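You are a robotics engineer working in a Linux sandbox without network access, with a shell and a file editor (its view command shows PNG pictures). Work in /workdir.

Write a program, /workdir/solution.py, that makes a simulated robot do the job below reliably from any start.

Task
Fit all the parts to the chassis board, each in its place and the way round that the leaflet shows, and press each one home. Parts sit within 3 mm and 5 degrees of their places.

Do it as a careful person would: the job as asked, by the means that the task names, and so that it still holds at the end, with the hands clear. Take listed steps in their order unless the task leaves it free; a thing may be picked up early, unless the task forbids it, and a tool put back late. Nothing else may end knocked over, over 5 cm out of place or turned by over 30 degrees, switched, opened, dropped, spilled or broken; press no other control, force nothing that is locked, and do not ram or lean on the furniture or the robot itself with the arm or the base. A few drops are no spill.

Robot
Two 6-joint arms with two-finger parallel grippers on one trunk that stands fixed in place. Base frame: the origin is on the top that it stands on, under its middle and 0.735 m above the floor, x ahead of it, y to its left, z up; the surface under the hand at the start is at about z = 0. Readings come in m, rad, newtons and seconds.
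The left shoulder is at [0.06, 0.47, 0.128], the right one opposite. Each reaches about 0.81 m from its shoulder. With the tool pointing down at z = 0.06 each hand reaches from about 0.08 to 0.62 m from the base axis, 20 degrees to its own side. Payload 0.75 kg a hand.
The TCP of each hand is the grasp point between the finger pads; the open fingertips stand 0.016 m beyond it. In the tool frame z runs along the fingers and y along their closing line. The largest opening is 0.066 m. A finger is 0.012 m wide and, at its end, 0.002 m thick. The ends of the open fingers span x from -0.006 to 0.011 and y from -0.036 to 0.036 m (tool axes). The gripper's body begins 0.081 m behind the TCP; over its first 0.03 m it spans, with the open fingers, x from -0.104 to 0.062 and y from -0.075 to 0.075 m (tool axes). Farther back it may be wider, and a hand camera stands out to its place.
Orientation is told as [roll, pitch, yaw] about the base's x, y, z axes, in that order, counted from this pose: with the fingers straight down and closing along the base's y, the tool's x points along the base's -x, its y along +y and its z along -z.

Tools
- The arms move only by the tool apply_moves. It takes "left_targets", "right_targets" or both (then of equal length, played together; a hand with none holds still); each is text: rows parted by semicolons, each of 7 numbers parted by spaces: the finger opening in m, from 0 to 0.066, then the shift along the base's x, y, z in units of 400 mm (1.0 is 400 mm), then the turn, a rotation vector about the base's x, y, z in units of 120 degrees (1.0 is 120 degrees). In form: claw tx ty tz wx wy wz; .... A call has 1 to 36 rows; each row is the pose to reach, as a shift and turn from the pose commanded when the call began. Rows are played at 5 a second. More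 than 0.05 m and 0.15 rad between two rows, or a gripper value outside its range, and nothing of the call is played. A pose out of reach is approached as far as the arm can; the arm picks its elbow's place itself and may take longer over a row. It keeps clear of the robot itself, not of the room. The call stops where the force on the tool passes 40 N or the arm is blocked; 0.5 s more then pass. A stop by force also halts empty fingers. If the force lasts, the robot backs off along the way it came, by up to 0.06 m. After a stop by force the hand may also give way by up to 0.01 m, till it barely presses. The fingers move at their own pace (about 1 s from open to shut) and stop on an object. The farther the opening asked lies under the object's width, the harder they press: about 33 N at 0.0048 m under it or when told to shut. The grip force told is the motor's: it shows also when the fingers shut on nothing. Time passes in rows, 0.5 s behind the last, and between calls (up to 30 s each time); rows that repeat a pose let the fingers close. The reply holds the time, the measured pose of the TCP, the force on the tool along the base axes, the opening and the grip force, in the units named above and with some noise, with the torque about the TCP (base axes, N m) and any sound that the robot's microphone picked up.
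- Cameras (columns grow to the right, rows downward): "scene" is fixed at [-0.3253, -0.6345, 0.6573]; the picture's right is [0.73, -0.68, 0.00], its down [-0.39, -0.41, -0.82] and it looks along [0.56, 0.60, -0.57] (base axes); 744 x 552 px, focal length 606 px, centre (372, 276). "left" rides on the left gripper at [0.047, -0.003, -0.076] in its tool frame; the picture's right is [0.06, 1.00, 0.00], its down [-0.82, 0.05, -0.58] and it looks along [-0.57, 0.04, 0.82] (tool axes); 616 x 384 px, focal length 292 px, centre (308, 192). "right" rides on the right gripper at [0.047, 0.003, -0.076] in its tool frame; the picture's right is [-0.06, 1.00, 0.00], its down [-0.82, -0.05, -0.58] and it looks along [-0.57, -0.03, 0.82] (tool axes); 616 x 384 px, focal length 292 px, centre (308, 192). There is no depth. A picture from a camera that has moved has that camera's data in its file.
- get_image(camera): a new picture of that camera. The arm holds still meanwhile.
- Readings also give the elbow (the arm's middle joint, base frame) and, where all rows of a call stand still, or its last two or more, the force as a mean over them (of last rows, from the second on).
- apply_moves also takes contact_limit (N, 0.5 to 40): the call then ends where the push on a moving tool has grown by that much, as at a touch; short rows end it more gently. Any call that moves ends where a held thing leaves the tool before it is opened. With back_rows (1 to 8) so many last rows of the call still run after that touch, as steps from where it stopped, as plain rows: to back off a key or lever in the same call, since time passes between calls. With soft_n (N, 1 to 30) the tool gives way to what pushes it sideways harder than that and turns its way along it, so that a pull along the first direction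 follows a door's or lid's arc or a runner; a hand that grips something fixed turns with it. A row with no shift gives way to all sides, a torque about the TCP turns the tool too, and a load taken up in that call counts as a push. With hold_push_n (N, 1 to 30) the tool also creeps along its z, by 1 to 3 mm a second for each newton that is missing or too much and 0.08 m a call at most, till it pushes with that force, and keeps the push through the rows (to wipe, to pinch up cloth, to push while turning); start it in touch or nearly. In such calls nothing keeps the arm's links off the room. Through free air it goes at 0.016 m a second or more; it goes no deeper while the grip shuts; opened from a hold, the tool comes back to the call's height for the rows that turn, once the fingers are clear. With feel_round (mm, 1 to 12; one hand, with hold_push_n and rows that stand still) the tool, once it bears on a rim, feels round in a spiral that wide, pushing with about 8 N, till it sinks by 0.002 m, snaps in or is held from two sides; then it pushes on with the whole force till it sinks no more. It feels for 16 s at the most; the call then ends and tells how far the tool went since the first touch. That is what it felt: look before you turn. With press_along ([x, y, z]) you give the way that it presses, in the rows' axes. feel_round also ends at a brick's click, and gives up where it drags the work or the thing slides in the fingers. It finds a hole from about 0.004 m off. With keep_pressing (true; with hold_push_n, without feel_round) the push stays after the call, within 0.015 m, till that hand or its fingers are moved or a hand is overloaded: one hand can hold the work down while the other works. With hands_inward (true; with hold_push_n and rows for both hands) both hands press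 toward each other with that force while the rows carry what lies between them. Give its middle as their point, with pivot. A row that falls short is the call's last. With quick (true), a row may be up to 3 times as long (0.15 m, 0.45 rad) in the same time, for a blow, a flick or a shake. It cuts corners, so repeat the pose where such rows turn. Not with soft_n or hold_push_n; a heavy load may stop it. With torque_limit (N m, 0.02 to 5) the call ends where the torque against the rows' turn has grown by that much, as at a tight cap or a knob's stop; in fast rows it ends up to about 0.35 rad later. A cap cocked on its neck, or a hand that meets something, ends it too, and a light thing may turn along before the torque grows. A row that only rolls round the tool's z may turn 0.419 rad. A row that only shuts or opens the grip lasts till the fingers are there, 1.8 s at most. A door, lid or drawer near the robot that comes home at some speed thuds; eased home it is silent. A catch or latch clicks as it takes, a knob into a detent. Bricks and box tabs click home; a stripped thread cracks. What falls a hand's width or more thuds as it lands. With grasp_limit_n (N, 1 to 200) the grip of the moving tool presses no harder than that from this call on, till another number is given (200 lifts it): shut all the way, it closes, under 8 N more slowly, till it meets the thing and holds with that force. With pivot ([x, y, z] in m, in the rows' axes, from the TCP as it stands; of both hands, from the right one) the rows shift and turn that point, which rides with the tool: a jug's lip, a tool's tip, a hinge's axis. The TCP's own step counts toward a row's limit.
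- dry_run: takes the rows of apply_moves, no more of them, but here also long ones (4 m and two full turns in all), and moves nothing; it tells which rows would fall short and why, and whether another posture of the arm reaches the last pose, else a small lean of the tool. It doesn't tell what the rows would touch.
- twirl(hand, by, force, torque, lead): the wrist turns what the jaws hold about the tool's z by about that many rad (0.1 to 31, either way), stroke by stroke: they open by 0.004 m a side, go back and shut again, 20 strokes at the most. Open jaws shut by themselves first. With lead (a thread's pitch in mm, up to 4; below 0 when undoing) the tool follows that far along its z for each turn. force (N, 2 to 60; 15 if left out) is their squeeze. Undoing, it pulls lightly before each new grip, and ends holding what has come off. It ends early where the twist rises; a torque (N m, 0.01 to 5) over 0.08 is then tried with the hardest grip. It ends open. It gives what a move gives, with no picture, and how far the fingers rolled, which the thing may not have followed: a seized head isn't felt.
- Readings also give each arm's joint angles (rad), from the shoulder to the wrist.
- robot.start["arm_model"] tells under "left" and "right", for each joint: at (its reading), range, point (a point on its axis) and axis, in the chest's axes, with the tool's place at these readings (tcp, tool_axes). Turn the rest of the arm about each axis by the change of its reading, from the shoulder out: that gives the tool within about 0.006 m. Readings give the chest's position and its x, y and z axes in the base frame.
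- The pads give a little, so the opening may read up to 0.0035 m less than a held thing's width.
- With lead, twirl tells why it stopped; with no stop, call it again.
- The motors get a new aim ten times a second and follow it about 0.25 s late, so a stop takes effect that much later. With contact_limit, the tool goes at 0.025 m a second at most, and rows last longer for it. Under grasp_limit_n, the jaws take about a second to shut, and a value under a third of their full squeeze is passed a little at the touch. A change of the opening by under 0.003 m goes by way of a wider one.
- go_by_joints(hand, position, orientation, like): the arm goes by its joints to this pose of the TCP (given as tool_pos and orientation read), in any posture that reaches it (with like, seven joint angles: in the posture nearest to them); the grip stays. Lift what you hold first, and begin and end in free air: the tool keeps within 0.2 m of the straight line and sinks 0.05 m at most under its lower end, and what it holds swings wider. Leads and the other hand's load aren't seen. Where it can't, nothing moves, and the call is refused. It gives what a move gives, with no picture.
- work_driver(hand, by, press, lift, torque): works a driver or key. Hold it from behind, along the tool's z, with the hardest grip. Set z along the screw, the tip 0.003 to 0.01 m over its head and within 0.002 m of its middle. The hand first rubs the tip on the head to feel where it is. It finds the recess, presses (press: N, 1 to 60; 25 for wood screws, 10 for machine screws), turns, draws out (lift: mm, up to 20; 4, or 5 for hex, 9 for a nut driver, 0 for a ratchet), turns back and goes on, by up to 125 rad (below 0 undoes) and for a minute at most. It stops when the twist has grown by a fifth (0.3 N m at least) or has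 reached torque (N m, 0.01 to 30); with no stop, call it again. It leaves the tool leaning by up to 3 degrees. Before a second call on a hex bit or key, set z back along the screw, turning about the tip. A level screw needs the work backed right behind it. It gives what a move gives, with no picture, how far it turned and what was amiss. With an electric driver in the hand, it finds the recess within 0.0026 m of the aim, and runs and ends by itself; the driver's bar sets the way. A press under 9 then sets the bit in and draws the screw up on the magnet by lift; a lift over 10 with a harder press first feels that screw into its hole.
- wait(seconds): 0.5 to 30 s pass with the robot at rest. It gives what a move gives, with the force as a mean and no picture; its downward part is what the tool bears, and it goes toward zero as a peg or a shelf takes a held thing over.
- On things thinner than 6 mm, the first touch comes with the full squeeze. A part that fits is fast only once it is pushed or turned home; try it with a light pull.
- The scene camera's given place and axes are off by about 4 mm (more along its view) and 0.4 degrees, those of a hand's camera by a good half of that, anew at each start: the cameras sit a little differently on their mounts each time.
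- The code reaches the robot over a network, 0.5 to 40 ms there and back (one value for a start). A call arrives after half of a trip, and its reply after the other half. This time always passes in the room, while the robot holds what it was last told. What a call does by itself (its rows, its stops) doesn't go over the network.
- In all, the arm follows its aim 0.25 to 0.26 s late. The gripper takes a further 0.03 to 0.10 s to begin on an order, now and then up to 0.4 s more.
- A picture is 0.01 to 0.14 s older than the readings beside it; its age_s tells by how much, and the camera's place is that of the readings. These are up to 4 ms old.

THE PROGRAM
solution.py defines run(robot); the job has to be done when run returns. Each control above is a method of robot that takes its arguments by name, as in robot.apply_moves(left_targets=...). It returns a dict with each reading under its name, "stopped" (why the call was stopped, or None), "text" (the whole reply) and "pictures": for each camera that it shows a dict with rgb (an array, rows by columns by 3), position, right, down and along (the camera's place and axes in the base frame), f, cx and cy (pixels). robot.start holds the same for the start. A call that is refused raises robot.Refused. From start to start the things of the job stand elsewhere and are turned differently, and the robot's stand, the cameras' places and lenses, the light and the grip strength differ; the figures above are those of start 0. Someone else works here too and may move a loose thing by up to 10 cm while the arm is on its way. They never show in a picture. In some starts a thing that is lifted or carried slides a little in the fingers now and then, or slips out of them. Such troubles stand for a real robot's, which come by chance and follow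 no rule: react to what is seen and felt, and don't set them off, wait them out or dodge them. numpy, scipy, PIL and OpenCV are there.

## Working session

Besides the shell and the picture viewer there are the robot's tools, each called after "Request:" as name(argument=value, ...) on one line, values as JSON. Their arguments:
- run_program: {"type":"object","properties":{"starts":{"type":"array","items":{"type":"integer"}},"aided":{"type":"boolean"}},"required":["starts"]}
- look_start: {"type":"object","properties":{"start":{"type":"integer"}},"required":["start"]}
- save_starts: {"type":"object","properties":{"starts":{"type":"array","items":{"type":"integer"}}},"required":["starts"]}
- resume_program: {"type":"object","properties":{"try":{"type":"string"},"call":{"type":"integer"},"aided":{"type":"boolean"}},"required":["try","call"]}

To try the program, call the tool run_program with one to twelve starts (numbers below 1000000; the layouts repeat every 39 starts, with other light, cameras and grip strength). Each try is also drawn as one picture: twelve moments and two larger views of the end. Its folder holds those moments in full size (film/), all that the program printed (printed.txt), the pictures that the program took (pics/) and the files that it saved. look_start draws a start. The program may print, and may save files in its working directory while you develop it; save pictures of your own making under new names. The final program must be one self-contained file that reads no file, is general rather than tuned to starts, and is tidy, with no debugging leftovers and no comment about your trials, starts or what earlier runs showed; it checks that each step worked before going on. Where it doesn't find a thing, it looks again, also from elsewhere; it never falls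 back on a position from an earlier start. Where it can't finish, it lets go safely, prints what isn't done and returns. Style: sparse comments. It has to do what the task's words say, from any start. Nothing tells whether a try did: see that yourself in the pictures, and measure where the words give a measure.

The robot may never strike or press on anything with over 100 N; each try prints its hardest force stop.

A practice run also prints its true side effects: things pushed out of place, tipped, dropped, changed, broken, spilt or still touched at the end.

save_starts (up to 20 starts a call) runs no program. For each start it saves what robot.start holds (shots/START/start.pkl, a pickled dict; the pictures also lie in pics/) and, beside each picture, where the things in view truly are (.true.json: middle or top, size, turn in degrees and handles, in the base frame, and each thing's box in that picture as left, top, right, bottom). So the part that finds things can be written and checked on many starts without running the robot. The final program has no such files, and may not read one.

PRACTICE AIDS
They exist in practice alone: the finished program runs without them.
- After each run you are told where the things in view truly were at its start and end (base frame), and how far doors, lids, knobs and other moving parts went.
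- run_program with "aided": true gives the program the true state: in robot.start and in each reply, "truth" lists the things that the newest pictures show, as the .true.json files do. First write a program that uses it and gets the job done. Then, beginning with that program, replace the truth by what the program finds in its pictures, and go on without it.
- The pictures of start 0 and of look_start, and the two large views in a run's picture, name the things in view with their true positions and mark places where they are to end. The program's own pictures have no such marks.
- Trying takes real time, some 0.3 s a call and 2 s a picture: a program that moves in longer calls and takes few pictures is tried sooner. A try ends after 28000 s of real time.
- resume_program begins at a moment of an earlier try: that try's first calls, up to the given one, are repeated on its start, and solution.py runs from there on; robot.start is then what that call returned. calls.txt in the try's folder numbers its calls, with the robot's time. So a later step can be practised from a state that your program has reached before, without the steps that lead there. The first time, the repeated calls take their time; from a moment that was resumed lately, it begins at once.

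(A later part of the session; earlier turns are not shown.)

```bash
cd /workdir; ls; wc -l src/*.py dev/*.py
```

```text
build.py
dev
mont.py
pics
runs
shots
solution.py
src
start0
survey.py
tmp
   149 src/10_geometry.py
    51 src/15_colours.py
   139 src/20_solids.py
    77 src/25_parts.py
    50 src/27_room.py
   132 src/30_views.py
   152 src/35_search.py
    59 src/40_furniture.py
   181 src/50_arm.py
   191 src/55_grips.py
   201 src/60_bench.py
    10 dev/aid.py
    48 dev/ba1.py
    18 dev/ba2.py
    26 dev/ba3.py
    24 dev/ba4.py
    26 dev/ba5.py
    33 dev/ba6.py
    30 dev/base0.py
    38 dev/cal.py
    19 dev/carve.py
     9 dev/cmp.py
    19 dev/crops.py
   209 dev/explore_base.py
    18 dev/fit8.py
    44 dev/holes.py
    97 dev/kin.py
    58 dev/lib.py
    15 dev/mos.py
     8 dev/ov.py
     9 dev/prep.py
    19 dev/pv.py
    25 dev/replay.py
    19 dev/room.py
    18 dev/servo.py
    17 dev/shape.py
     7 dev/show.py
    13 dev/sv2.py
    17 dev/t1.py
    11 dev/t2.py
     7 dev/t3.py
    13 dev/t4.py
     8 dev/t5.py
    10 dev/t6.py
     9 dev/t7.py
    12 dev/t8.py
    23 dev/t9.py
    28 dev/wrap.py
    19 dev/x1.py
    74 dev/x2.py
  2489 total
```

```bash
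cd /workdir; cat build.py dev/wrap.py; cat src/0*.py src/10_geometry.py src/15_colours.py src/20_solids.py
```

```text
import glob,sys
s=''.join(open(f).read() for f in sorted(glob.glob('/workdir/src/*.py')))
if sys.argv[1:]==['final']: s=''.join(l for l in s.splitlines(True) if not l.lstrip().startswith(('dbg(','note(')))
else: s+=''.join(open(f).read() for f in sys.argv[1:])+open('/workdir/dev/wrap.py').read()
compile(s,'solution.py','exec'); open('/workdir/solution.py','w').write(s); print(len(s.splitlines()),'lines')


import pickle, time, traceback, sys
np.set_printoptions(precision=2, suppress=True, linewidth=200)
LOG = []
def note(kind, **kw): LOG.append(('note', kind, kw))
def ncall(): return sum(e[0] != 'note' for e in LOG) - 1
DBG = open('dbg.txt', 'w')
def dbg(*a): print('[%d]' % ncall(), *[round(float(x), 2) if isinstance(x, float) else x for x in a], file=DBG, flush=True)
class Rec:
    def __init__(s, r): s.r = r; s.start = r.start; s.Refused = r.Refused; LOG.append(('start', {}, s.pack(r.start))); s.spent = 0
    def pack(s, rep):
        rep = dict(rep); rep['pictures'] = {k: {**p, 'rgb': cv2.imencode('.webp', np.asarray(p['rgb']), [cv2.IMWRITE_WEBP_QUALITY, 101])[1] if 0 else cv2.imencode('.png', np.asarray(p['rgb']))[1]} for k, p in rep.get('pictures', {}).items()}; return rep
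    def __getattr__(s, n):
        def f(**kw):
            t = time.time(); rep = getattr(s.r, n)(**kw); s.spent += time.time() - t; LOG.append((n, kw, s.pack(rep))); s.last = rep
            odd = {k: v for k, v in rep.items() if not k.startswith(('left_', 'right_', 'chest', 'left joints', 'right joints', 'stops so', 'stopped in')) and k not in ('text', 'truth', 'pictures', 't') and v}
            if odd: dbg('   reply', odd)
            return rep
        return f
_run = run
def run(robot):
    t = time.time(); r = Rec(robot)
    try: _run(r)
    except Exception: traceback.print_exc(file=sys.stdout)
    finally:
        pickle.dump(LOG, open('log.pkl', 'wb'))
        print('real %.0f in calls %.0f, calls %d pics %d sim %.0f' % (time.time() - t, r.spent, ncall(), sum(e[0] == 'get_image' for e in LOG), max(e[2].get('t', 0) for e in LOG)))
"""Fits the eighteen parts of a television chassis with two arms and their hand cameras.

The arms calibrate themselves on the printed board. Parts are found by fitting solid models to
several pictures, passed between the hands until one can set them in, pressed home and checked.
"""
import copy
import itertools
from functools import cached_property, lru_cache

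import cv2
import numpy as np
from scipy import ndimage
from scipy.sparse.csgraph import dijkstra
from scipy.spatial import ConvexHull, cKDTree
from scipy.spatial.transform import Rotation

MM = 0.001
EYE = np.eye(3)
UP = EYE[2]


# ---------------------------------------------------------------- poses and kinematics

def pose(R=EYE, p=(0, 0, 0)):
    R, p = np.asarray(R), np.asarray(p)
    T = np.zeros(np.broadcast_shapes(R.shape[:-2], p.shape[:-1]) + (4, 4))
    T[..., :3, :3], T[..., :3, 3], T[..., 3, 3] = R, p, 1
    return T


def shift(p):
    return pose(EYE, p)


def inv(T):
    R = np.swapaxes(T[..., :3, :3], -1, -2)
    return pose(R, -(R @ T[..., :3, 3:])[..., 0])


def apply(T, points):
    return points @ np.swapaxes(T[..., :3, :3], -1, -2) + T[..., None, :3, 3]


def at(T, point):
    return T[..., :3, :3] @ point + T[..., :3, 3]


def norm(v):
    return np.sqrt(dot(v, v))


def dot(a, b):
    return np.einsum('...i,...i->...', a, b)


def unit(v):
    v = np.asarray(v, float)
    return v / (norm(v)[..., None] + 1e-12)


def turn(axis, angle):
    R = np.zeros(np.shape(angle) + (3, 3))
    i, j = (axis + 1) % 3, (axis + 2) % 3
    R[..., axis, axis] = 1
    R[..., i, i] = R[..., j, j] = np.cos(angle)
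    R[..., j, i] = np.sin(angle)
    R[..., i, j] = -R[..., j, i]
    return R


def rotation(vector):
    return Rotation.from_rotvec(vector).as_matrix()


def exp6(v):
    return pose(rotation(v[..., 3:]), v[..., :3])


def log6(T):
    return np.concatenate([T[..., :3, 3], Rotation.from_matrix(T[..., :3, :3]).as_rotvec()], -1)


def angle_between(A, B):
    trace = (A[..., :3, :3] * B[..., :3, :3]).sum((-1, -2))
    return np.arccos(np.clip((trace - 1) / 2, -1, 1))


def about(point, T):
    return shift(point) @ T @ shift(-np.asarray(point))


def sphere_points(n):
    k = np.arange(n) + 0.5
    z, a = 1 - 2 * k / n, np.pi * (1 + 5 ** 0.5) * k
    return np.c_[np.sqrt(1 - z * z) * np.cos(a), np.sqrt(1 - z * z) * np.sin(a), z]


def facing(direction, roll):
    x, y, z = np.moveaxis(direction, -1, 0)
    return turn(2, np.arctan2(y, x)) @ turn(1, np.arccos(np.clip(z, -1, 1))) @ turn(2, roll)


DOWN = np.diag([-1.0, 1, -1])
LINK_TO_TOOL = turn(1, np.pi / 2)
UPPER_ARM, FOREARM, HAND_LENGTH = np.array([0.05955, 0, 0.3]), 0.3, 0.1998
JOINT_LOW = np.array([-3.0, -1.75, -1.09, -2.95, 0.3, -2.98])
JOINT_HIGH = np.array([3.0, 1.19, 1.47, 2.95, 2.13, 2.98])
LINK_MASSES = (0.79, 0.32, 0.41, 0.115, 0.70)


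def chain(q):
    """Joint axes, points on them and the tool's pose, all seen from the shoulder."""
    waist = turn(2, q[..., 0])
    upper = waist @ turn(1, q[..., 1])
    fore = upper @ turn(1, q[..., 2]) @ turn(0, q[..., 3])
    hand = fore @ turn(1, q[..., 4]) @ turn(0, q[..., 5])
    elbow = upper @ UPPER_ARM
    wrist = elbow + FOREARM * fore[..., 0]
    axes = [waist[..., 2], waist[..., 1], waist[..., 1], fore[..., 0], fore[..., 1], hand[..., 0]]
    points = [0 * elbow, 0 * elbow, elbow, elbow, wrist, wrist]
    tool = pose(hand @ LINK_TO_TOOL, wrist + HAND_LENGTH * hand[..., 0])
    return np.stack(axes, -2), np.stack(points, -2), tool


def solve_joints(T):
    wrist = T[..., :3, 3] - HAND_LENGTH * T[..., :3, 2]
    d, upper = norm(wrist), norm(UPPER_ARM)
    waist, rise = np.arctan2(wrist[..., 1], wrist[..., 0]), np.arcsin(wrist[..., 2] / d)
    above = np.arccos(np.clip((upper ** 2 + d * d - FOREARM ** 2) / (2 * upper * d), -1, 1))
    below = np.arccos(np.clip((FOREARM ** 2 + d * d - upper ** 2) / (2 * FOREARM * d), -1, 1))
    shoulder = np.arctan2(UPPER_ARM[2], UPPER_ARM[0]) - rise - above
    M = np.swapaxes(turn(2, waist) @ turn(1, below - rise), -1, -2) @ T[..., :3, :3] @ LINK_TO_TOOL.T
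    return np.stack([waist, shoulder, below - rise - shoulder, np.arctan2(M[..., 1, 0], -M[..., 2, 0]),
                     np.arccos(np.clip(M[..., 0, 0], -1, 1)), np.arctan2(M[..., 0, 1], M[..., 0, 2])], -1)


def joint_room(q):
    return np.minimum(q - JOINT_LOW, JOINT_HIGH - q).min(-1)


def gravity_torque(q):
    axes, points, tool = chain(q)
    elbow, wrist = points[2], points[4]
    centres = [0.68 * elbow, elbow + 0.35 * (wrist - elbow), elbow + 0.84 * (wrist - elbow),
               wrist + 0.047 * tool[:3, 2], wrist + 0.115 * tool[:3, 2] - 0.024 * tool[:3, 0]]
    torque = np.zeros(6)
    for link, (mass, centre) in enumerate(zip(LINK_MASSES, centres), 2):
        torque[:link] += dot(axes, np.cross(centre - points, -9.81 * mass * UP))[:link]
    return torque


# ---------------------------------------------------------------- colours

# Mean tint (log brightness, red against blue, green), then the spread of brightness, saturation and hue.
TINTS = {
    'unknown': (4.2, 0.25, 0.0, 0.9, 0.4, 0.3),
    'wood': (4.45, 0.56, 0.08, 0.36, 0.06, 0.025),
    'mat': (4.65, 0.12, -0.02, 0.38, 0.045, 0.02),
    'ply': (3.7, 0.82, 0.17, 0.42, 0.22, 0.05),
    'foam': (5.0, 0.33, -0.24, 0.34, 0.05, 0.025),
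    'pocket': (4.2, 0.3, -0.15, 0.36, 0.07, 0.06),
    'pcb': (4.9, 0.95, 0.22, 0.3, 0.15, 0.05),
    'silk': (5.1, 0.6, 0.15, 0.3, 0.2, 0.05),
    'hole': (4.2, 0.4, 0.05, 0.5, 0.2, 0.05),
    'rail': (4.0, 0.03, -0.02, 0.45, 0.11, 0.045),
    'paper': (4.9, 0.29, 0.03, 0.45, 0.12, 0.025),
    'robot': (3.4, 0.3, -0.03, 0.48, 0.11, 0.07),
    'black': (3.7, 0.24, -0.04, 0.38, 0.11, 0.07),
    'cream': (4.95, 0.3, 0.02, 0.38, 0.12, 0.045),
    'red': (4.1, 1.35, -0.87, 0.4, 0.4, 0.08),
    'green': (4.2, -0.25, 1.2, 0.38, 0.4, 0.2),
    'blue': (4.0, -0.62, -0.34, 0.35, 0.23, 0.13),
    'azure': (4.4, -0.88, -0.07, 0.32, 0.2, 0.1),
    'yellow': (4.3, 1.65, 1.05, 0.38, 0.55, 0.14),
    'gold': (4.3, 1.25, 0.6, 0.48, 0.3, 0.08),
    'silver': (4.5, 0.21, -0.01, 0.5, 0.09, 0.03),
    'mirror': (4.6, 0.28, -0.01, 0.42, 0.13, 0.06),
    'brass': (4.5, 0.7, 0.17, 0.38, 0.15, 0.08),
    'copper': (3.9, 1.41, 0.04, 0.48, 0.27, 0.12),
    'brown': (4.0, 0.96, -0.11, 0.33, 0.19, 0.07),
    'teal': (4.5, -0.79, 0.97, 0.32, 0.3, 0.07),
    'pin': (4.6, 0.25, 0.0, 0.45, 0.15, 0.045),
    'legs': (4.0, 0.34, 0.01, 0.42, 0.17, 0.06),
}
MATERIALS = list(TINTS)
SHINY = [MATERIALS.index(m) for m in ('silver', 'mirror', 'pin', 'legs', 'brass')]
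SHEEN = {'silk': 1, 'hole': -1}
TINT_TABLE = np.array(list(TINTS.values()), np.float32)


def tint(rgb):
    r, g, b = np.moveaxis(np.log(np.maximum(rgb, 0) + 6), -1, 0)
    return np.stack([(r + g + b) / 3, r - b, 2 * g - r - b], -1)


def likelihood(tints, material):
    mean, spread = TINT_TABLE[material, :3], TINT_TABLE[material, 3:]
    c, s = unit(mean[1:])
    d = (tints - mean) @ (np.float32([[1, 0, 0], [0, c, -s], [0, s, c]]) / spread)
    return (1 + dot(d, d) / 7) ** -5 / spread.prod()


# ---------------------------------------------------------------- solid models

class Solid:
    """A convex body; its corners and the radius of its edges are given in mm."""

    def __init__(self, material, corners, radius=0.0):
        self.material, self.radius = MATERIALS.index(material), radius * MM
        self.corners = np.array(corners, float) * MM
        self.planes = np.unique(ConvexHull(self.corners).equations.round(7) + 0.0, axis=0)
        self.on_face = abs(self.planes[:, :3] @ self.corners.T + self.planes[:, 3:]) < 1e-6
        self.flat = np.ptp(self.corners, axis=0).min() < 0.35 * MM

    def distance(self, points):
        return (self.planes[:, :3] @ points.T + self.planes[:, 3:]).max(0)

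    def hit(self, origins, rays):
        normals = self.planes[:, :3]
        slope = normals @ np.atleast_2d(rays).T + 1e-12
        t = -(normals @ np.atleast_2d(origins).T + self.planes[:, 3:]) / slope
        enter, leave = np.where(slope < 0, t, 0).max(0), np.where(slope > 0, t, np.inf).min(0)
        return np.where(enter < leave, enter, np.inf)

    def edge_samples(self, step):
        for i, j in np.argwhere(np.triu(self.on_face @ self.on_face.T.astype(int), 1) >= 2):
            a, b = self.corners[self.on_face[i] & self.on_face[j]][[0, -1]]
            n = int(norm(b - a) / step) + 1
            for k in range(n):
                yield (a + (b - a) * (k + 0.5) / n, (b - a) / n, self.planes[i, :3], self.planes[j, :3],
                       self.radius)

    def face_samples(self, step):
        for plane, on_face in zip(self.planes, self.on_face):
            corners = self.corners[on_face]
            axes = facing(plane[:3], 0.0)[:, :2]
            flat = (corners - corners[0]) @ axes
            counts = (np.ptp(flat, axis=0) / step).astype(int) + 1
            cell = np.ptp(flat, axis=0) / counts
            points = corners[0] + (flat.min(0) + (np.argwhere(np.ones(counts)) + 0.5) * cell) @ axes.T
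            for point in points[self.distance(points) < 1e-6]:
                yield point, plane[:3] * cell.prod(), self.material


def span(extent):
    return (-extent, extent) if np.isscalar(extent) else extent


def box(material, x, y, z, radius=0.0):
    return Solid(material, list(itertools.product(span(x), span(y), span(z))), radius)


def cylinder(material, axis, centre, r, extent, radius=0.0):
    sides = 8 if r < 1.5 else 16 if r < 6 else 32
    ring = [(centre[0] + r * np.cos(a), centre[1] + r * np.sin(a)) for a in np.arange(sides) * 2 * np.pi / sides]
    return Solid(material, [np.insert(p, axis, end) for p in ring for end in span(extent)], radius)


class Model:
    def __init__(self, solids, step=1.5 * MM):
        self.solids, self.step = solids, step
        self.corners = np.concatenate([s.corners for s in solids])
        self.low, self.high = self.corners.min(0), self.corners.max(0)
        self.centre = (self.low + self.high) / 2
        self.radius = norm(self.corners - self.centre).max()
        self.flat = np.array([s.flat for s in solids])
        self.sheen = np.array([SHEEN.get(MATERIALS[s.material], 0) for s in solids])

    def distance(self, points):
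        return np.min([s.distance(points) for s in self.solids], 0)

    def in_sight(self, points, eye):
        free, limit = np.ones(len(points), bool), 1 - 0.3 * MM / norm(points - eye)
        for solid in self.solids:
            if not solid.flat:
                free &= solid.hit(eye, points - eye) > limit
        return free

    @cached_property
    def edges(self):
        rows = [(*row, k) for k, s in enumerate(self.solids) for row in s.edge_samples(self.step)]
        point, along, n1, n2, radius, owner = map(np.array, zip(*rows))
        covered = [self.distance(point + (a - 0.5 * b) * 0.04 * MM) < 0 for a, b in ((n1, n2), (n2, n1))]
        n1, n2 = np.where(covered[0][:, None], n2, n1), np.where(covered[1][:, None], n1, n2)
        joint = covered[0] | covered[1]
        sharp = dot(n1, n2) < 0.6
        keep = ~(covered[0] & covered[1]) & ~(joint & np.array([s.flat for s in self.solids])[owner])
        return [a[keep] for a in (point, along, n1, n2, radius * sharp, sharp, joint, owner)]

    @cached_property
    def faces(self):
        point, area, material = map(np.array, zip(*[r for s in self.solids for r in s.face_samples(1.6 * self.step)]))
        keep = self.distance(point + unit(area) * 0.04 * MM) > 0
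        return point[keep], area[keep], material[keep]

    @lru_cache(None)
    def cloud(self, spacing):
        """Points all over the surface, those on corners and edges by preference."""
        points = np.r_[self.corners, self.edges[0], self.faces[0]]
        keep, tree = np.ones(len(points), bool), cKDTree(points)
        for k, point in enumerate(points):
            if keep[k]:
                keep[[j for j in tree.query_ball_point(point, spacing) if j > k]] = False
        return points[keep]

    def visible_edges(self, eye):
        """Points on the edges seen from eye, the piece of edge each stands for and its distinctness."""
        point, along, n1, n2, radius, sharp, joint, owner = self.edges
        front1, front2 = dot(n1, eye - point) > 0, dot(n2, eye - point) > 0
        outline = front1 != front2
        k = np.flatnonzero(outline | (front1 & (sharp | joint)))
        k = k[self.in_sight(point[k], eye)]
        both = n1[k] + n2[k]
        side = unit(np.cross(along[k], eye - point[k]))
        way = np.sign(dot(side, np.where(self.sheen[owner[k], None], both * (1, 1, 0), both)))[:, None]
        outward = np.where(outline[k, None], side * way, unit(both))
        return (point[k] + radius[k, None] * (outward - both), along[k] * way,
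                np.where((outline | joint)[k] | self.flat[owner[k]], 1, 0.5), owner[k])

    def visible_faces(self, eye):
        point, area, material = self.faces
        shown = dot(area, unit(eye - point))
        k = np.flatnonzero(shown > 0)
        k = k[self.in_sight(point[k], eye)]
        return point[k], shown[k], material[k]


def clearance(points, things, cap=0.025, margins=0):
    """For each cloud of points, its distance from the nearest of the things, up to cap, less the margins."""
    flat = points.reshape(-1, 3)
    gaps, columns = np.full(len(flat), cap), flat.T.copy()
    for model, T in things:
        middle, reach = at(T, model.centre), abs(T[:3, :3]) @ (model.high - model.centre) + cap
        near = np.flatnonzero(columns[2] < middle[2] + reach[2])
        for axis in (1, 0, 2):
            near = near[abs(columns[axis, near] - middle[axis]) < reach[axis]]
        if len(near):
            gaps[near] = np.minimum(gaps[near], model.distance(apply(inv(T), flat[near])))
    return (gaps.reshape(points.shape[:-1]) - margins).min(-1)cat: 'src/0*.py': No such file or directory
```

```bash
cd /workdir; cat src/25_parts.py src/27_room.py src/30_views.py
```

```text
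class Part(Model):
    """Its origin lies between its pins or over its plug, on the underside of its body."""

    def __init__(self, name, seat, solids, symmetric=False):
        super().__init__(solids)
        self.name, self.seat, self.symmetric = name, shift(np.array(seat) * MM), symmetric
        self.body_centre, self.pinned = UP * self.high / 2, seat[2] == 0


def pins(spacing):
    return [cylinder('pin', 2, (x, 0), 0.6, (-5.4, 0)) for x in (-spacing / 2, spacing / 2)]


def card(colour, seat, chip_x, chip_z, can_x):
    resistors = [cylinder('brass', 0, (-2.5, 30), 1.5, (x - 3, x + 3)) for x in (-15, 0, 15)]
    return Part(colour + ' card', (seat, 74, 6), [
        box(colour, 25, 1, (7, 45.7)), box('cream', 26, 4, (0, 7), 0.6), *resistors,
        box('black', (chip_x - 9, chip_x + 9), (-3.5, -1), (chip_z - 3, chip_z + 3), 0.4),
        box('silver', (can_x - 4, can_x + 4), (-5, -1), (11, 19), 0.8), box('cream', 22, 2.5, (-6, 0))])


def heat_sink(colour, seat):
    fins = [box(colour, (x - 0.7, x + 0.7), (-2.5, 8), (0, 40)) for x in np.linspace(-13.3, 13.3, 6)]
    return Part(colour + ' heat sink', (seat, 22, 0), [
        box(colour, 14, (-4, -2.5), (0, 40)), box('black', 7.5, (-8.6, -4), (6.5, 25), 0.6),
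        cylinder('mirror', 1, (0, 22), 2.4, (-9.2, -8.6)), *fins, *pins(22)])


def capacitor(colour, seat, r, height):
    return Part(colour + ' capacitor', (seat, -32, 0), [
        cylinder(colour, 2, (0, 0), r, (0, height), 1),
        cylinder('silver', 2, (0, 0), r - 1.6, (height, height + 0.1)),
        box('cream', 0.35 * r, (-r - 0.4, 1.5 - r), (1, height)), *pins(10)])


def chip(name, seat, half):
    return Part(name, seat, [
        box('black', half, 7, (4, 8)), cylinder('cream', 2, (5 - half, 0), 2.8, (8, 8.2)),
        box('legs', half - 2.2, 7, (0, 4)), box('mirror', half - 2, 6.2, (-6, 0), 0.4)])


STEPS = [
    [card('green', -100, -12, 17, 16), card('red', -36, 10, 20, -14), card('blue', 28, -6, 23, 8),
     card('yellow', 92, 12, 18, -16)],
    [Part('flyback transformer', (-104, 22, 0), [
        box('black', 21, 16, (0, 6), 1.4), cylinder('black', 2, (-4, 0), 15, (6, 46)),
        box('black', (13, 20.4), 6, (6, 46)), box('black', (-7, 20.4), 6, (46, 52)),
        box('black', (-12.8, 1.2), (-18.5, -12), (9, 38.5), 0.8), cylinder('red', 2, (-10.7, 0), 3, (46, 54.3)),
        cylinder('cream', 1, (-5.6, 17.6), 3, (-19.6, -18.5)), cylinder('cream', 1, (-5.6, 30.4), 3, (-19.6, -18.5)),
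        *pins(30)]),
     heat_sink('silver', -50)],
    [Part('yellow transformer', (0, 22, 0), [
        box('black', 17, 14, (0, 4), 0.8), box('black', 17, 6, (4, 32), 0.4),
        box('yellow', 12, (6, 13), (8, 28), 2.5), box('yellow', 12, (-13, -6), (8, 28), 2.5), *pins(26)], True),
     heat_sink('gold', 50),
     Part('tuner', (104, 8, 6), [
         box('mirror', 8, 27, (0, 40), 0.6), box('cream', 4.5, 15, (40, 40.3)),
         cylinder('brass', 1, (0, 30), 4.5, (-35.5, -27)), box('cream', 4, 22, (-6, 0), 0.4)])],
    [capacitor('blue', -108, 12, 38), capacitor('brown', -62, 10, 28),
     Part('delay line', (-14, -30, 0), [
         box('teal', 17, 4.5, (0, 28), 1.2), box('cream', 12, 3.5, (28, 28.1)), *pins(24)], True),
     chip('long chip', (48, -30, 6), 26)],
    [Part('mains choke', (-108, -74, 0), [
        box('black', 12, 9, (0, 3.2), 0.8), box('black', 12, 3, (3.2, 22.3), 0.6),
        cylinder('copper', 0, (0, 12.6), 8, (-7.6, -0.8)), cylinder('copper', 0, (0, 12.6), 8, (0.8, 7.6)),
        *pins(16)], True),
     Part('fuse carrier', (-62, -74, 6), [
         box('black', 13.5, 5.5, (0, 8), 0.8), box('red', 9, 3, (8, 16), 1.2), box('cream', 11, 3, (-6, 0), 0.4)], True),
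     Part('relay', (-16, -74, 0), [
         box('azure', 10, 8, (0, 21), 1), box('cream', 6.5, 4.6, (21, 21.2)), *pins(13)], True),
     Part('thermistor', (26, -74, 0), [
         box('cream', 9, 7, (0, 18), 1.2), cylinder('black', 2, (0, 0), 3, (18, 18.2)), *pins(10)], True),
     chip('short chip', (84, -72, 6), 18)],
]
PARTS = [part for step in STEPS for part in step]


def finger(side):
    """Cross sections along the tool's z; y counts from the pad."""
    cuts = ((16, -3.5, 7, 0, 2), (-2, -8.5, 12, 0, 10), (-30, -18, 18, 3.5, 22), (-48, -24, 27, 5.5, 26), (-70, -20, 20, 6, 28))
    rings = [[(x, side * y, z) for x in (x0, x1) for y in (y0, y1)] for z, x0, x1, y0, y1 in cuts]
    return Model([Solid('robot', a + b) for a, b in zip(rings, rings[1:])], 2.5 * MM)


FINGERS = {side: finger(side) for side in (-1, 1)}
PALM = Model([box('robot', (-22, 20), 77, (-100, -70)), box('robot', (-38, 31), 32, (-100, -84)),
              box('robot', (-38, 22), 25, (-200, -100)), box('robot', (-112, -38), 24, (-144, -88))], 8 * MM)
CAMERA_BODY = Model([box('robot', (31, 60), 14, (-94, -71))], 4 * MM)
LINKS = [Model([box('robot', (-65, 35), 45, (-30, 335))], 12 * MM), Model([box('robot', 32, 42, (-30, 330))], 12 * MM)]
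FIXTURES = [(Model([cylinder('robot', 2, (60, y), 112, (0, 30)), cylinder('robot', 2, (60, y), 78, (30, 150))]), pose())
            for y in (-470, 470)] + [(Model([cylinder('robot', 2, (0, 0), 58, (0, 700))]), pose())]
BOUNDS = [(Model([box('unknown', x, y, (-50, 900))]), pose())
          for x, y in (((700, 1000), 1000), ((-400, -20), 1000), (1000, (760, 1300)), (1000, (-1300, -760)))]
TABLE = Model([box('wood', (-200, 720), 900, (-20, 0))])
POCKETS = ((-350, 92, 12, 4), (-210, 92, 4, 23), (-350, 10, 17, 7.5), (-280, 10, 17, 2), (-210, 10, 7, 2),
           (-280, -72, 14, 2), (-210, -72, 13, 2), (280, 92, 10, 2), (350, 92, 15, 2), (280, 10, 7, 2),
           (350, 10, 7, 2), (210, -72, 25, 7.5), (280, -72, 13, 2), (350, -72, 8.5, 2),
           (-280, 92, 23, 3.5), (-350, -72, 23, 3.5), (210, 92, 23, 3.5), (210, 10, 23, 3.5))
MAT = Model([*[box('pocket', (x - a, x + a), (y - b, y + b), (24, 24.1)) for x, y, a, b in POCKETS],
             box('mat', 400, 150, (11.8, 12)), box('ply', 400, 150, (0, 11.8)),
             box('foam', (-386, -174), (-110, 130), (12, 24)), box('foam', (174, 386), (-110, 130), (12, 24))], 6 * MM)
LEAFLET = Model([Solid('paper', [(x, y, z) for x in (-205, 205) for y, z in ((0, 0), (153.5, 266), (200, 0))])], 6 * MM)
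SOCKETS = ((-100, 74, 24, 4.7), (-36, 74, 24, 4.7), (28, 74, 24, 4.7), (92, 74, 24, 4.7), (104, 8, 6, 24),
           (48, -30, 26, 8.2), (84, -72, 18, 8.2), (-62, -74, 13.2, 5.2))
CHASSIS = Model([box('pcb', (-137, 129), 100, (-1.6, 0)),
                 box('rail', (-147, -137), 105, (-27, 4), 1), box('rail', (129, 139), 105, (-27, 4), 1),
                 box('rail', (-137, 129), (-103, -96), (-27, -9), 1), box('rail', (-137, 129), (96, 103), (-27, -9), 1),
                 *[box('black', (x - a, x + a), (y - b, y + b), (0, 6)) for x, y, a, b in SOCKETS]], 4 * MM)


def printed_marks(part):
    (x0, y0, _), (x1, y1, _) = at(part.seat, part.low) / MM - 1.3, at(part.seat, part.high) / MM + 1.3
    marks = [box('silk', (x - 0.5, x + 0.5), (y0, y1), (0, 0.05)) for x in (x0, x1)]
    marks += [box('silk', (x0, x1), (y - 0.5, y + 0.5), (0, 0.05)) for y in (y0, y1)]
    for solid in part.solids:
        if MATERIALS[solid.material] == 'pin':
            centre = at(part.seat, solid.corners.mean(0))[:2] / MM
            marks += [cylinder('silk', 2, centre, 2.7, (0, 0.05)), cylinder('hole', 2, centre, 1.3, (0.05, 0.1))]
    return marks


PRINT = Model([CHASSIS.solids[0], *[mark for part in PARTS for mark in printed_marks(part)]], 3 * MM)
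OUTLINE = Model([box('silk', (-137, 129), 100, (-0.1, 0)),
                 *[box('hole', (x - a, x + a), (y - b, y + b), (3, 3.1)) for x, y, a, b in SOCKETS]], 5 * MM)
BOARD_HEIGHT = 0.039


# ---------------------------------------------------------------- pictures

WIDTH, HEIGHT, FOCAL = 616, 384, 291.5
LENS = np.array([[FOCAL, 0, (WIDTH - 1) / 2], [0, FOCAL, (HEIGHT - 1) / 2], [0, 0, 1]])
CAST = np.float32([0.6, 0.14, 0.08])
HALF_RAYS = np.stack(np.meshgrid(np.arange(0.5, WIDTH, 2), np.arange(0.5, HEIGHT, 2), 1), -1)[:, :, 0] @ np.linalg.inv(LENS).T


def pixels(points):
    return points[..., :2] / np.maximum(points[..., 2:], 1e-4) * FOCAL + LENS[:2, 2]


def pixel_motion(points):
    """Derivative of the pixels by the points, in the camera's frame."""
    J = np.zeros(points.shape[:-1] + (2, 3))
    J[..., 0, 0] = J[..., 1, 1] = 1
    J[..., 2] = -points[..., :2] / points[..., 2:]
    return J * FOCAL / points[..., 2:, None]


def sample(image, uv, method=cv2.INTER_LINEAR):
    if not uv.size:
        return np.zeros(uv.shape[:-1] + image.shape[2:], image.dtype)
    grid = np.clip(uv, -1000, 5000).astype(np.float32).reshape(len(uv), -1, 2)
    return cv2.remap(image, grid, None, method, borderMode=cv2.BORDER_REPLICATE).reshape(uv.shape[:-1] + image.shape[2:])


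def draw(camera, things, depth, material):
    for model, T in things:
        M = inv(camera) @ T
        for solid in model.solids:
            corners = apply(M, solid.corners)
            uv = pixels(corners) / 2
            (x0, y0), (x1, y1) = np.clip([uv.min(0), uv.max(0) + 2], 0, [WIDTH / 2, HEIGHT / 2]).astype(int)
            if x1 > x0 and y1 > y0 and corners[:, 2].max() > 0:
                window = np.s_[y0:y1, x0:x1]
                t = solid.hit(inv(M)[:3, 3], HALF_RAYS[window].reshape(-1, 3) @ M[:3, :3]).reshape(y1 - y0, -1)
                nearer = (t < depth[window]) & (t > 0)
                depth[window][nearer], material[window][nearer] = t[nearer], solid.material


class View:
    """A picture with the depth and the material that the known things have in it."""

    def __init__(self, rgb, camera, things, slack=0.3 * MM):
        self.rgb, self.camera, self.slack = rgb.astype(np.float32), camera, slack
        self.depth = np.full(HALF_RAYS.shape[:2], 9, np.float32)
        self.material = np.zeros(HALF_RAYS.shape[:2], np.uint8)
        draw(camera, things, self.depth, self.material)
        hiding = self.depth - np.float32(0.005) * (self.material == MATERIALS.index('robot'))
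        self.nearest = cv2.erode(hiding, np.ones((3, 3)), borderValue=0)

    @cached_property
    def tints(self):
        tints = tint(cv2.GaussianBlur(self.rgb, (0, 0), 0.7))
        known = np.isin(self.material, [MATERIALS.index(m) for m in ('wood', 'mat', 'foam')]) & (self.depth < 0.5)
        if known.sum() > 1500:
            tints -= np.median(tints[::2, ::2][known] - TINT_TABLE[self.material[known], :3], 0).clip(-CAST, CAST)
        return tints

    @cached_property
    def background(self):
        """How well the known things explain each pixel."""
        total = 0.3 * likelihood(self.tints, 0) + 0.02
        for material in np.unique(self.material):
            near = cv2.resize(cv2.dilate(np.uint8(self.material == material), np.ones((3, 3))), (WIDTH, HEIGHT)) > 0
            total[near] += likelihood(self.tints[near], material)
        return total

    def sees(self, points, tolerance=4 * MM):
        free = sample(self.nearest, pixels(points) / 2 - 0.25, cv2.INTER_NEAREST)
        return (points[..., 2] > 0.03) & (points[..., 2] * 0.98 < free + tolerance)

    def find_edges(self, model, T, reach):
        """Searches across each edge of the model for the likeliest edge of the picture."""
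        M = inv(self.camera) @ T
        point, along, distinct, owner = model.visible_edges(inv(M)[:3, 3])
        seen = self.sees(apply(M, point))
        point, along, distinct, owner = point[seen], along[seen], distinct[seen], owner[seen]
        local = apply(M, point)
        motion = pixel_motion(local) @ M[:3, :3]
        tangent = (motion @ along[..., None])[..., 0]
        length, tangent = norm(tangent), unit(tangent)
        normal = tangent[:, ::-1] * (1, -1)
        steps = np.arange(-2 * reach - 1.5, 2 * reach + 1.6, 0.5)
        line = pixels(local)[:, None] + steps[:, None] * normal[:, None]
        profile = sum(sample(self.rgb, line + k * tangent[:, None], cv2.INTER_CUBIC) for k in (-1.5, -0.5, 0.5, 1.5)) / 4
        change = profile[:, 3:] - profile[:, :-3]
        slope = norm(change) * (change.sum(-1) * model.sheen[owner, None] >= 0)
        contrast = slope / (norm(profile[:, 3:] + profile[:, :-3]) / 2 + 40)
        before, peak, after = slope[:, :-2], slope[:, 1:-1], slope[:, 2:]
        offset = steps[1:-4] + 0.75 + 0.25 * (after - before) / np.maximum(2 * peak - before - after, 1e-6)
        strength = (contrast ** 2 / (contrast ** 2 + 0.1 ** 2))[:, 1:-1] * ((peak >= before) & (peak > after))
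        best = np.arange(len(point)), (strength * np.exp(-0.5 * (offset / reach) ** 2)).argmax(1)
        pull = (normal[:, None] @ motion)[:, 0]
        return point, pull, np.clip(offset[best], -99, 99), strength[best], length * distinct, normal, owner


def refine(model, T, views, reaches=(4, 3, 2, 1.5, 1, 1), doubt=(0.01,) * 3 + (0.3,) * 3):
    return fit_edges(model, T, views, reaches, doubt)[0]


def fit_edges(model, T, views, reaches, doubt):
    """Moves the model onto the pictures' edges, each of which may shift by its slack: pose and covariance."""
    start, shifts = T, np.zeros((len(views), 2))
    slack = [FOCAL * v.slack / norm(at(T, model.centre) - v.camera[:3, 3]) for v in views]
    prior = 1 / np.r_[doubt, np.repeat(slack, 2)] ** 2
    for reach in reaches:
        rows, errors, weights = [], [], []
        for k, view in enumerate(views):
            point, pull, offset, strength, length, normal, _ = view.find_edges(model, T, reach)
            J = np.zeros((len(point), len(prior)))
            J[:, :3], J[:, 3:6], J[:, 6 + 2 * k:8 + 2 * k] = pull, np.cross(point - model.centre, pull), normal
            rows.append(J)
            errors.append(offset)
            weights.append(strength * length / reach ** 2)
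        J, error, weight = map(np.concatenate, (rows, errors, weights))
        drift = np.r_[log6(about(-model.centre, inv(start) @ T)), 0 * shifts.ravel()]
        step = np.r_[np.zeros(6), shifts.ravel()]
        for scale in (1, 0.6, 0.4):
            w = weight / (1 + ((error - J @ step) / (scale * reach)) ** 2)
            step = np.linalg.solve(J.T * w @ J + np.diag(prior), J.T * w @ error - prior * drift)
        T, shifts = T @ about(model.centre, exp6(step[:6])), step[6:].reshape(-1, 2)
    return T, np.linalg.inv(J.T * w @ J + np.diag(prior))[:6, :6]


def edge_support(model, T, views):
    """The share of the model's edges that the pictures show, and their length in pixels."""
    offset, strength, length = map(np.concatenate, zip(*[v.find_edges(model, T, 1.5)[2:5] for v in views]))
    return length @ ((strength > 0.15) & (abs(offset) < 1.3)) / (length.sum() + 1), length.sum()
```

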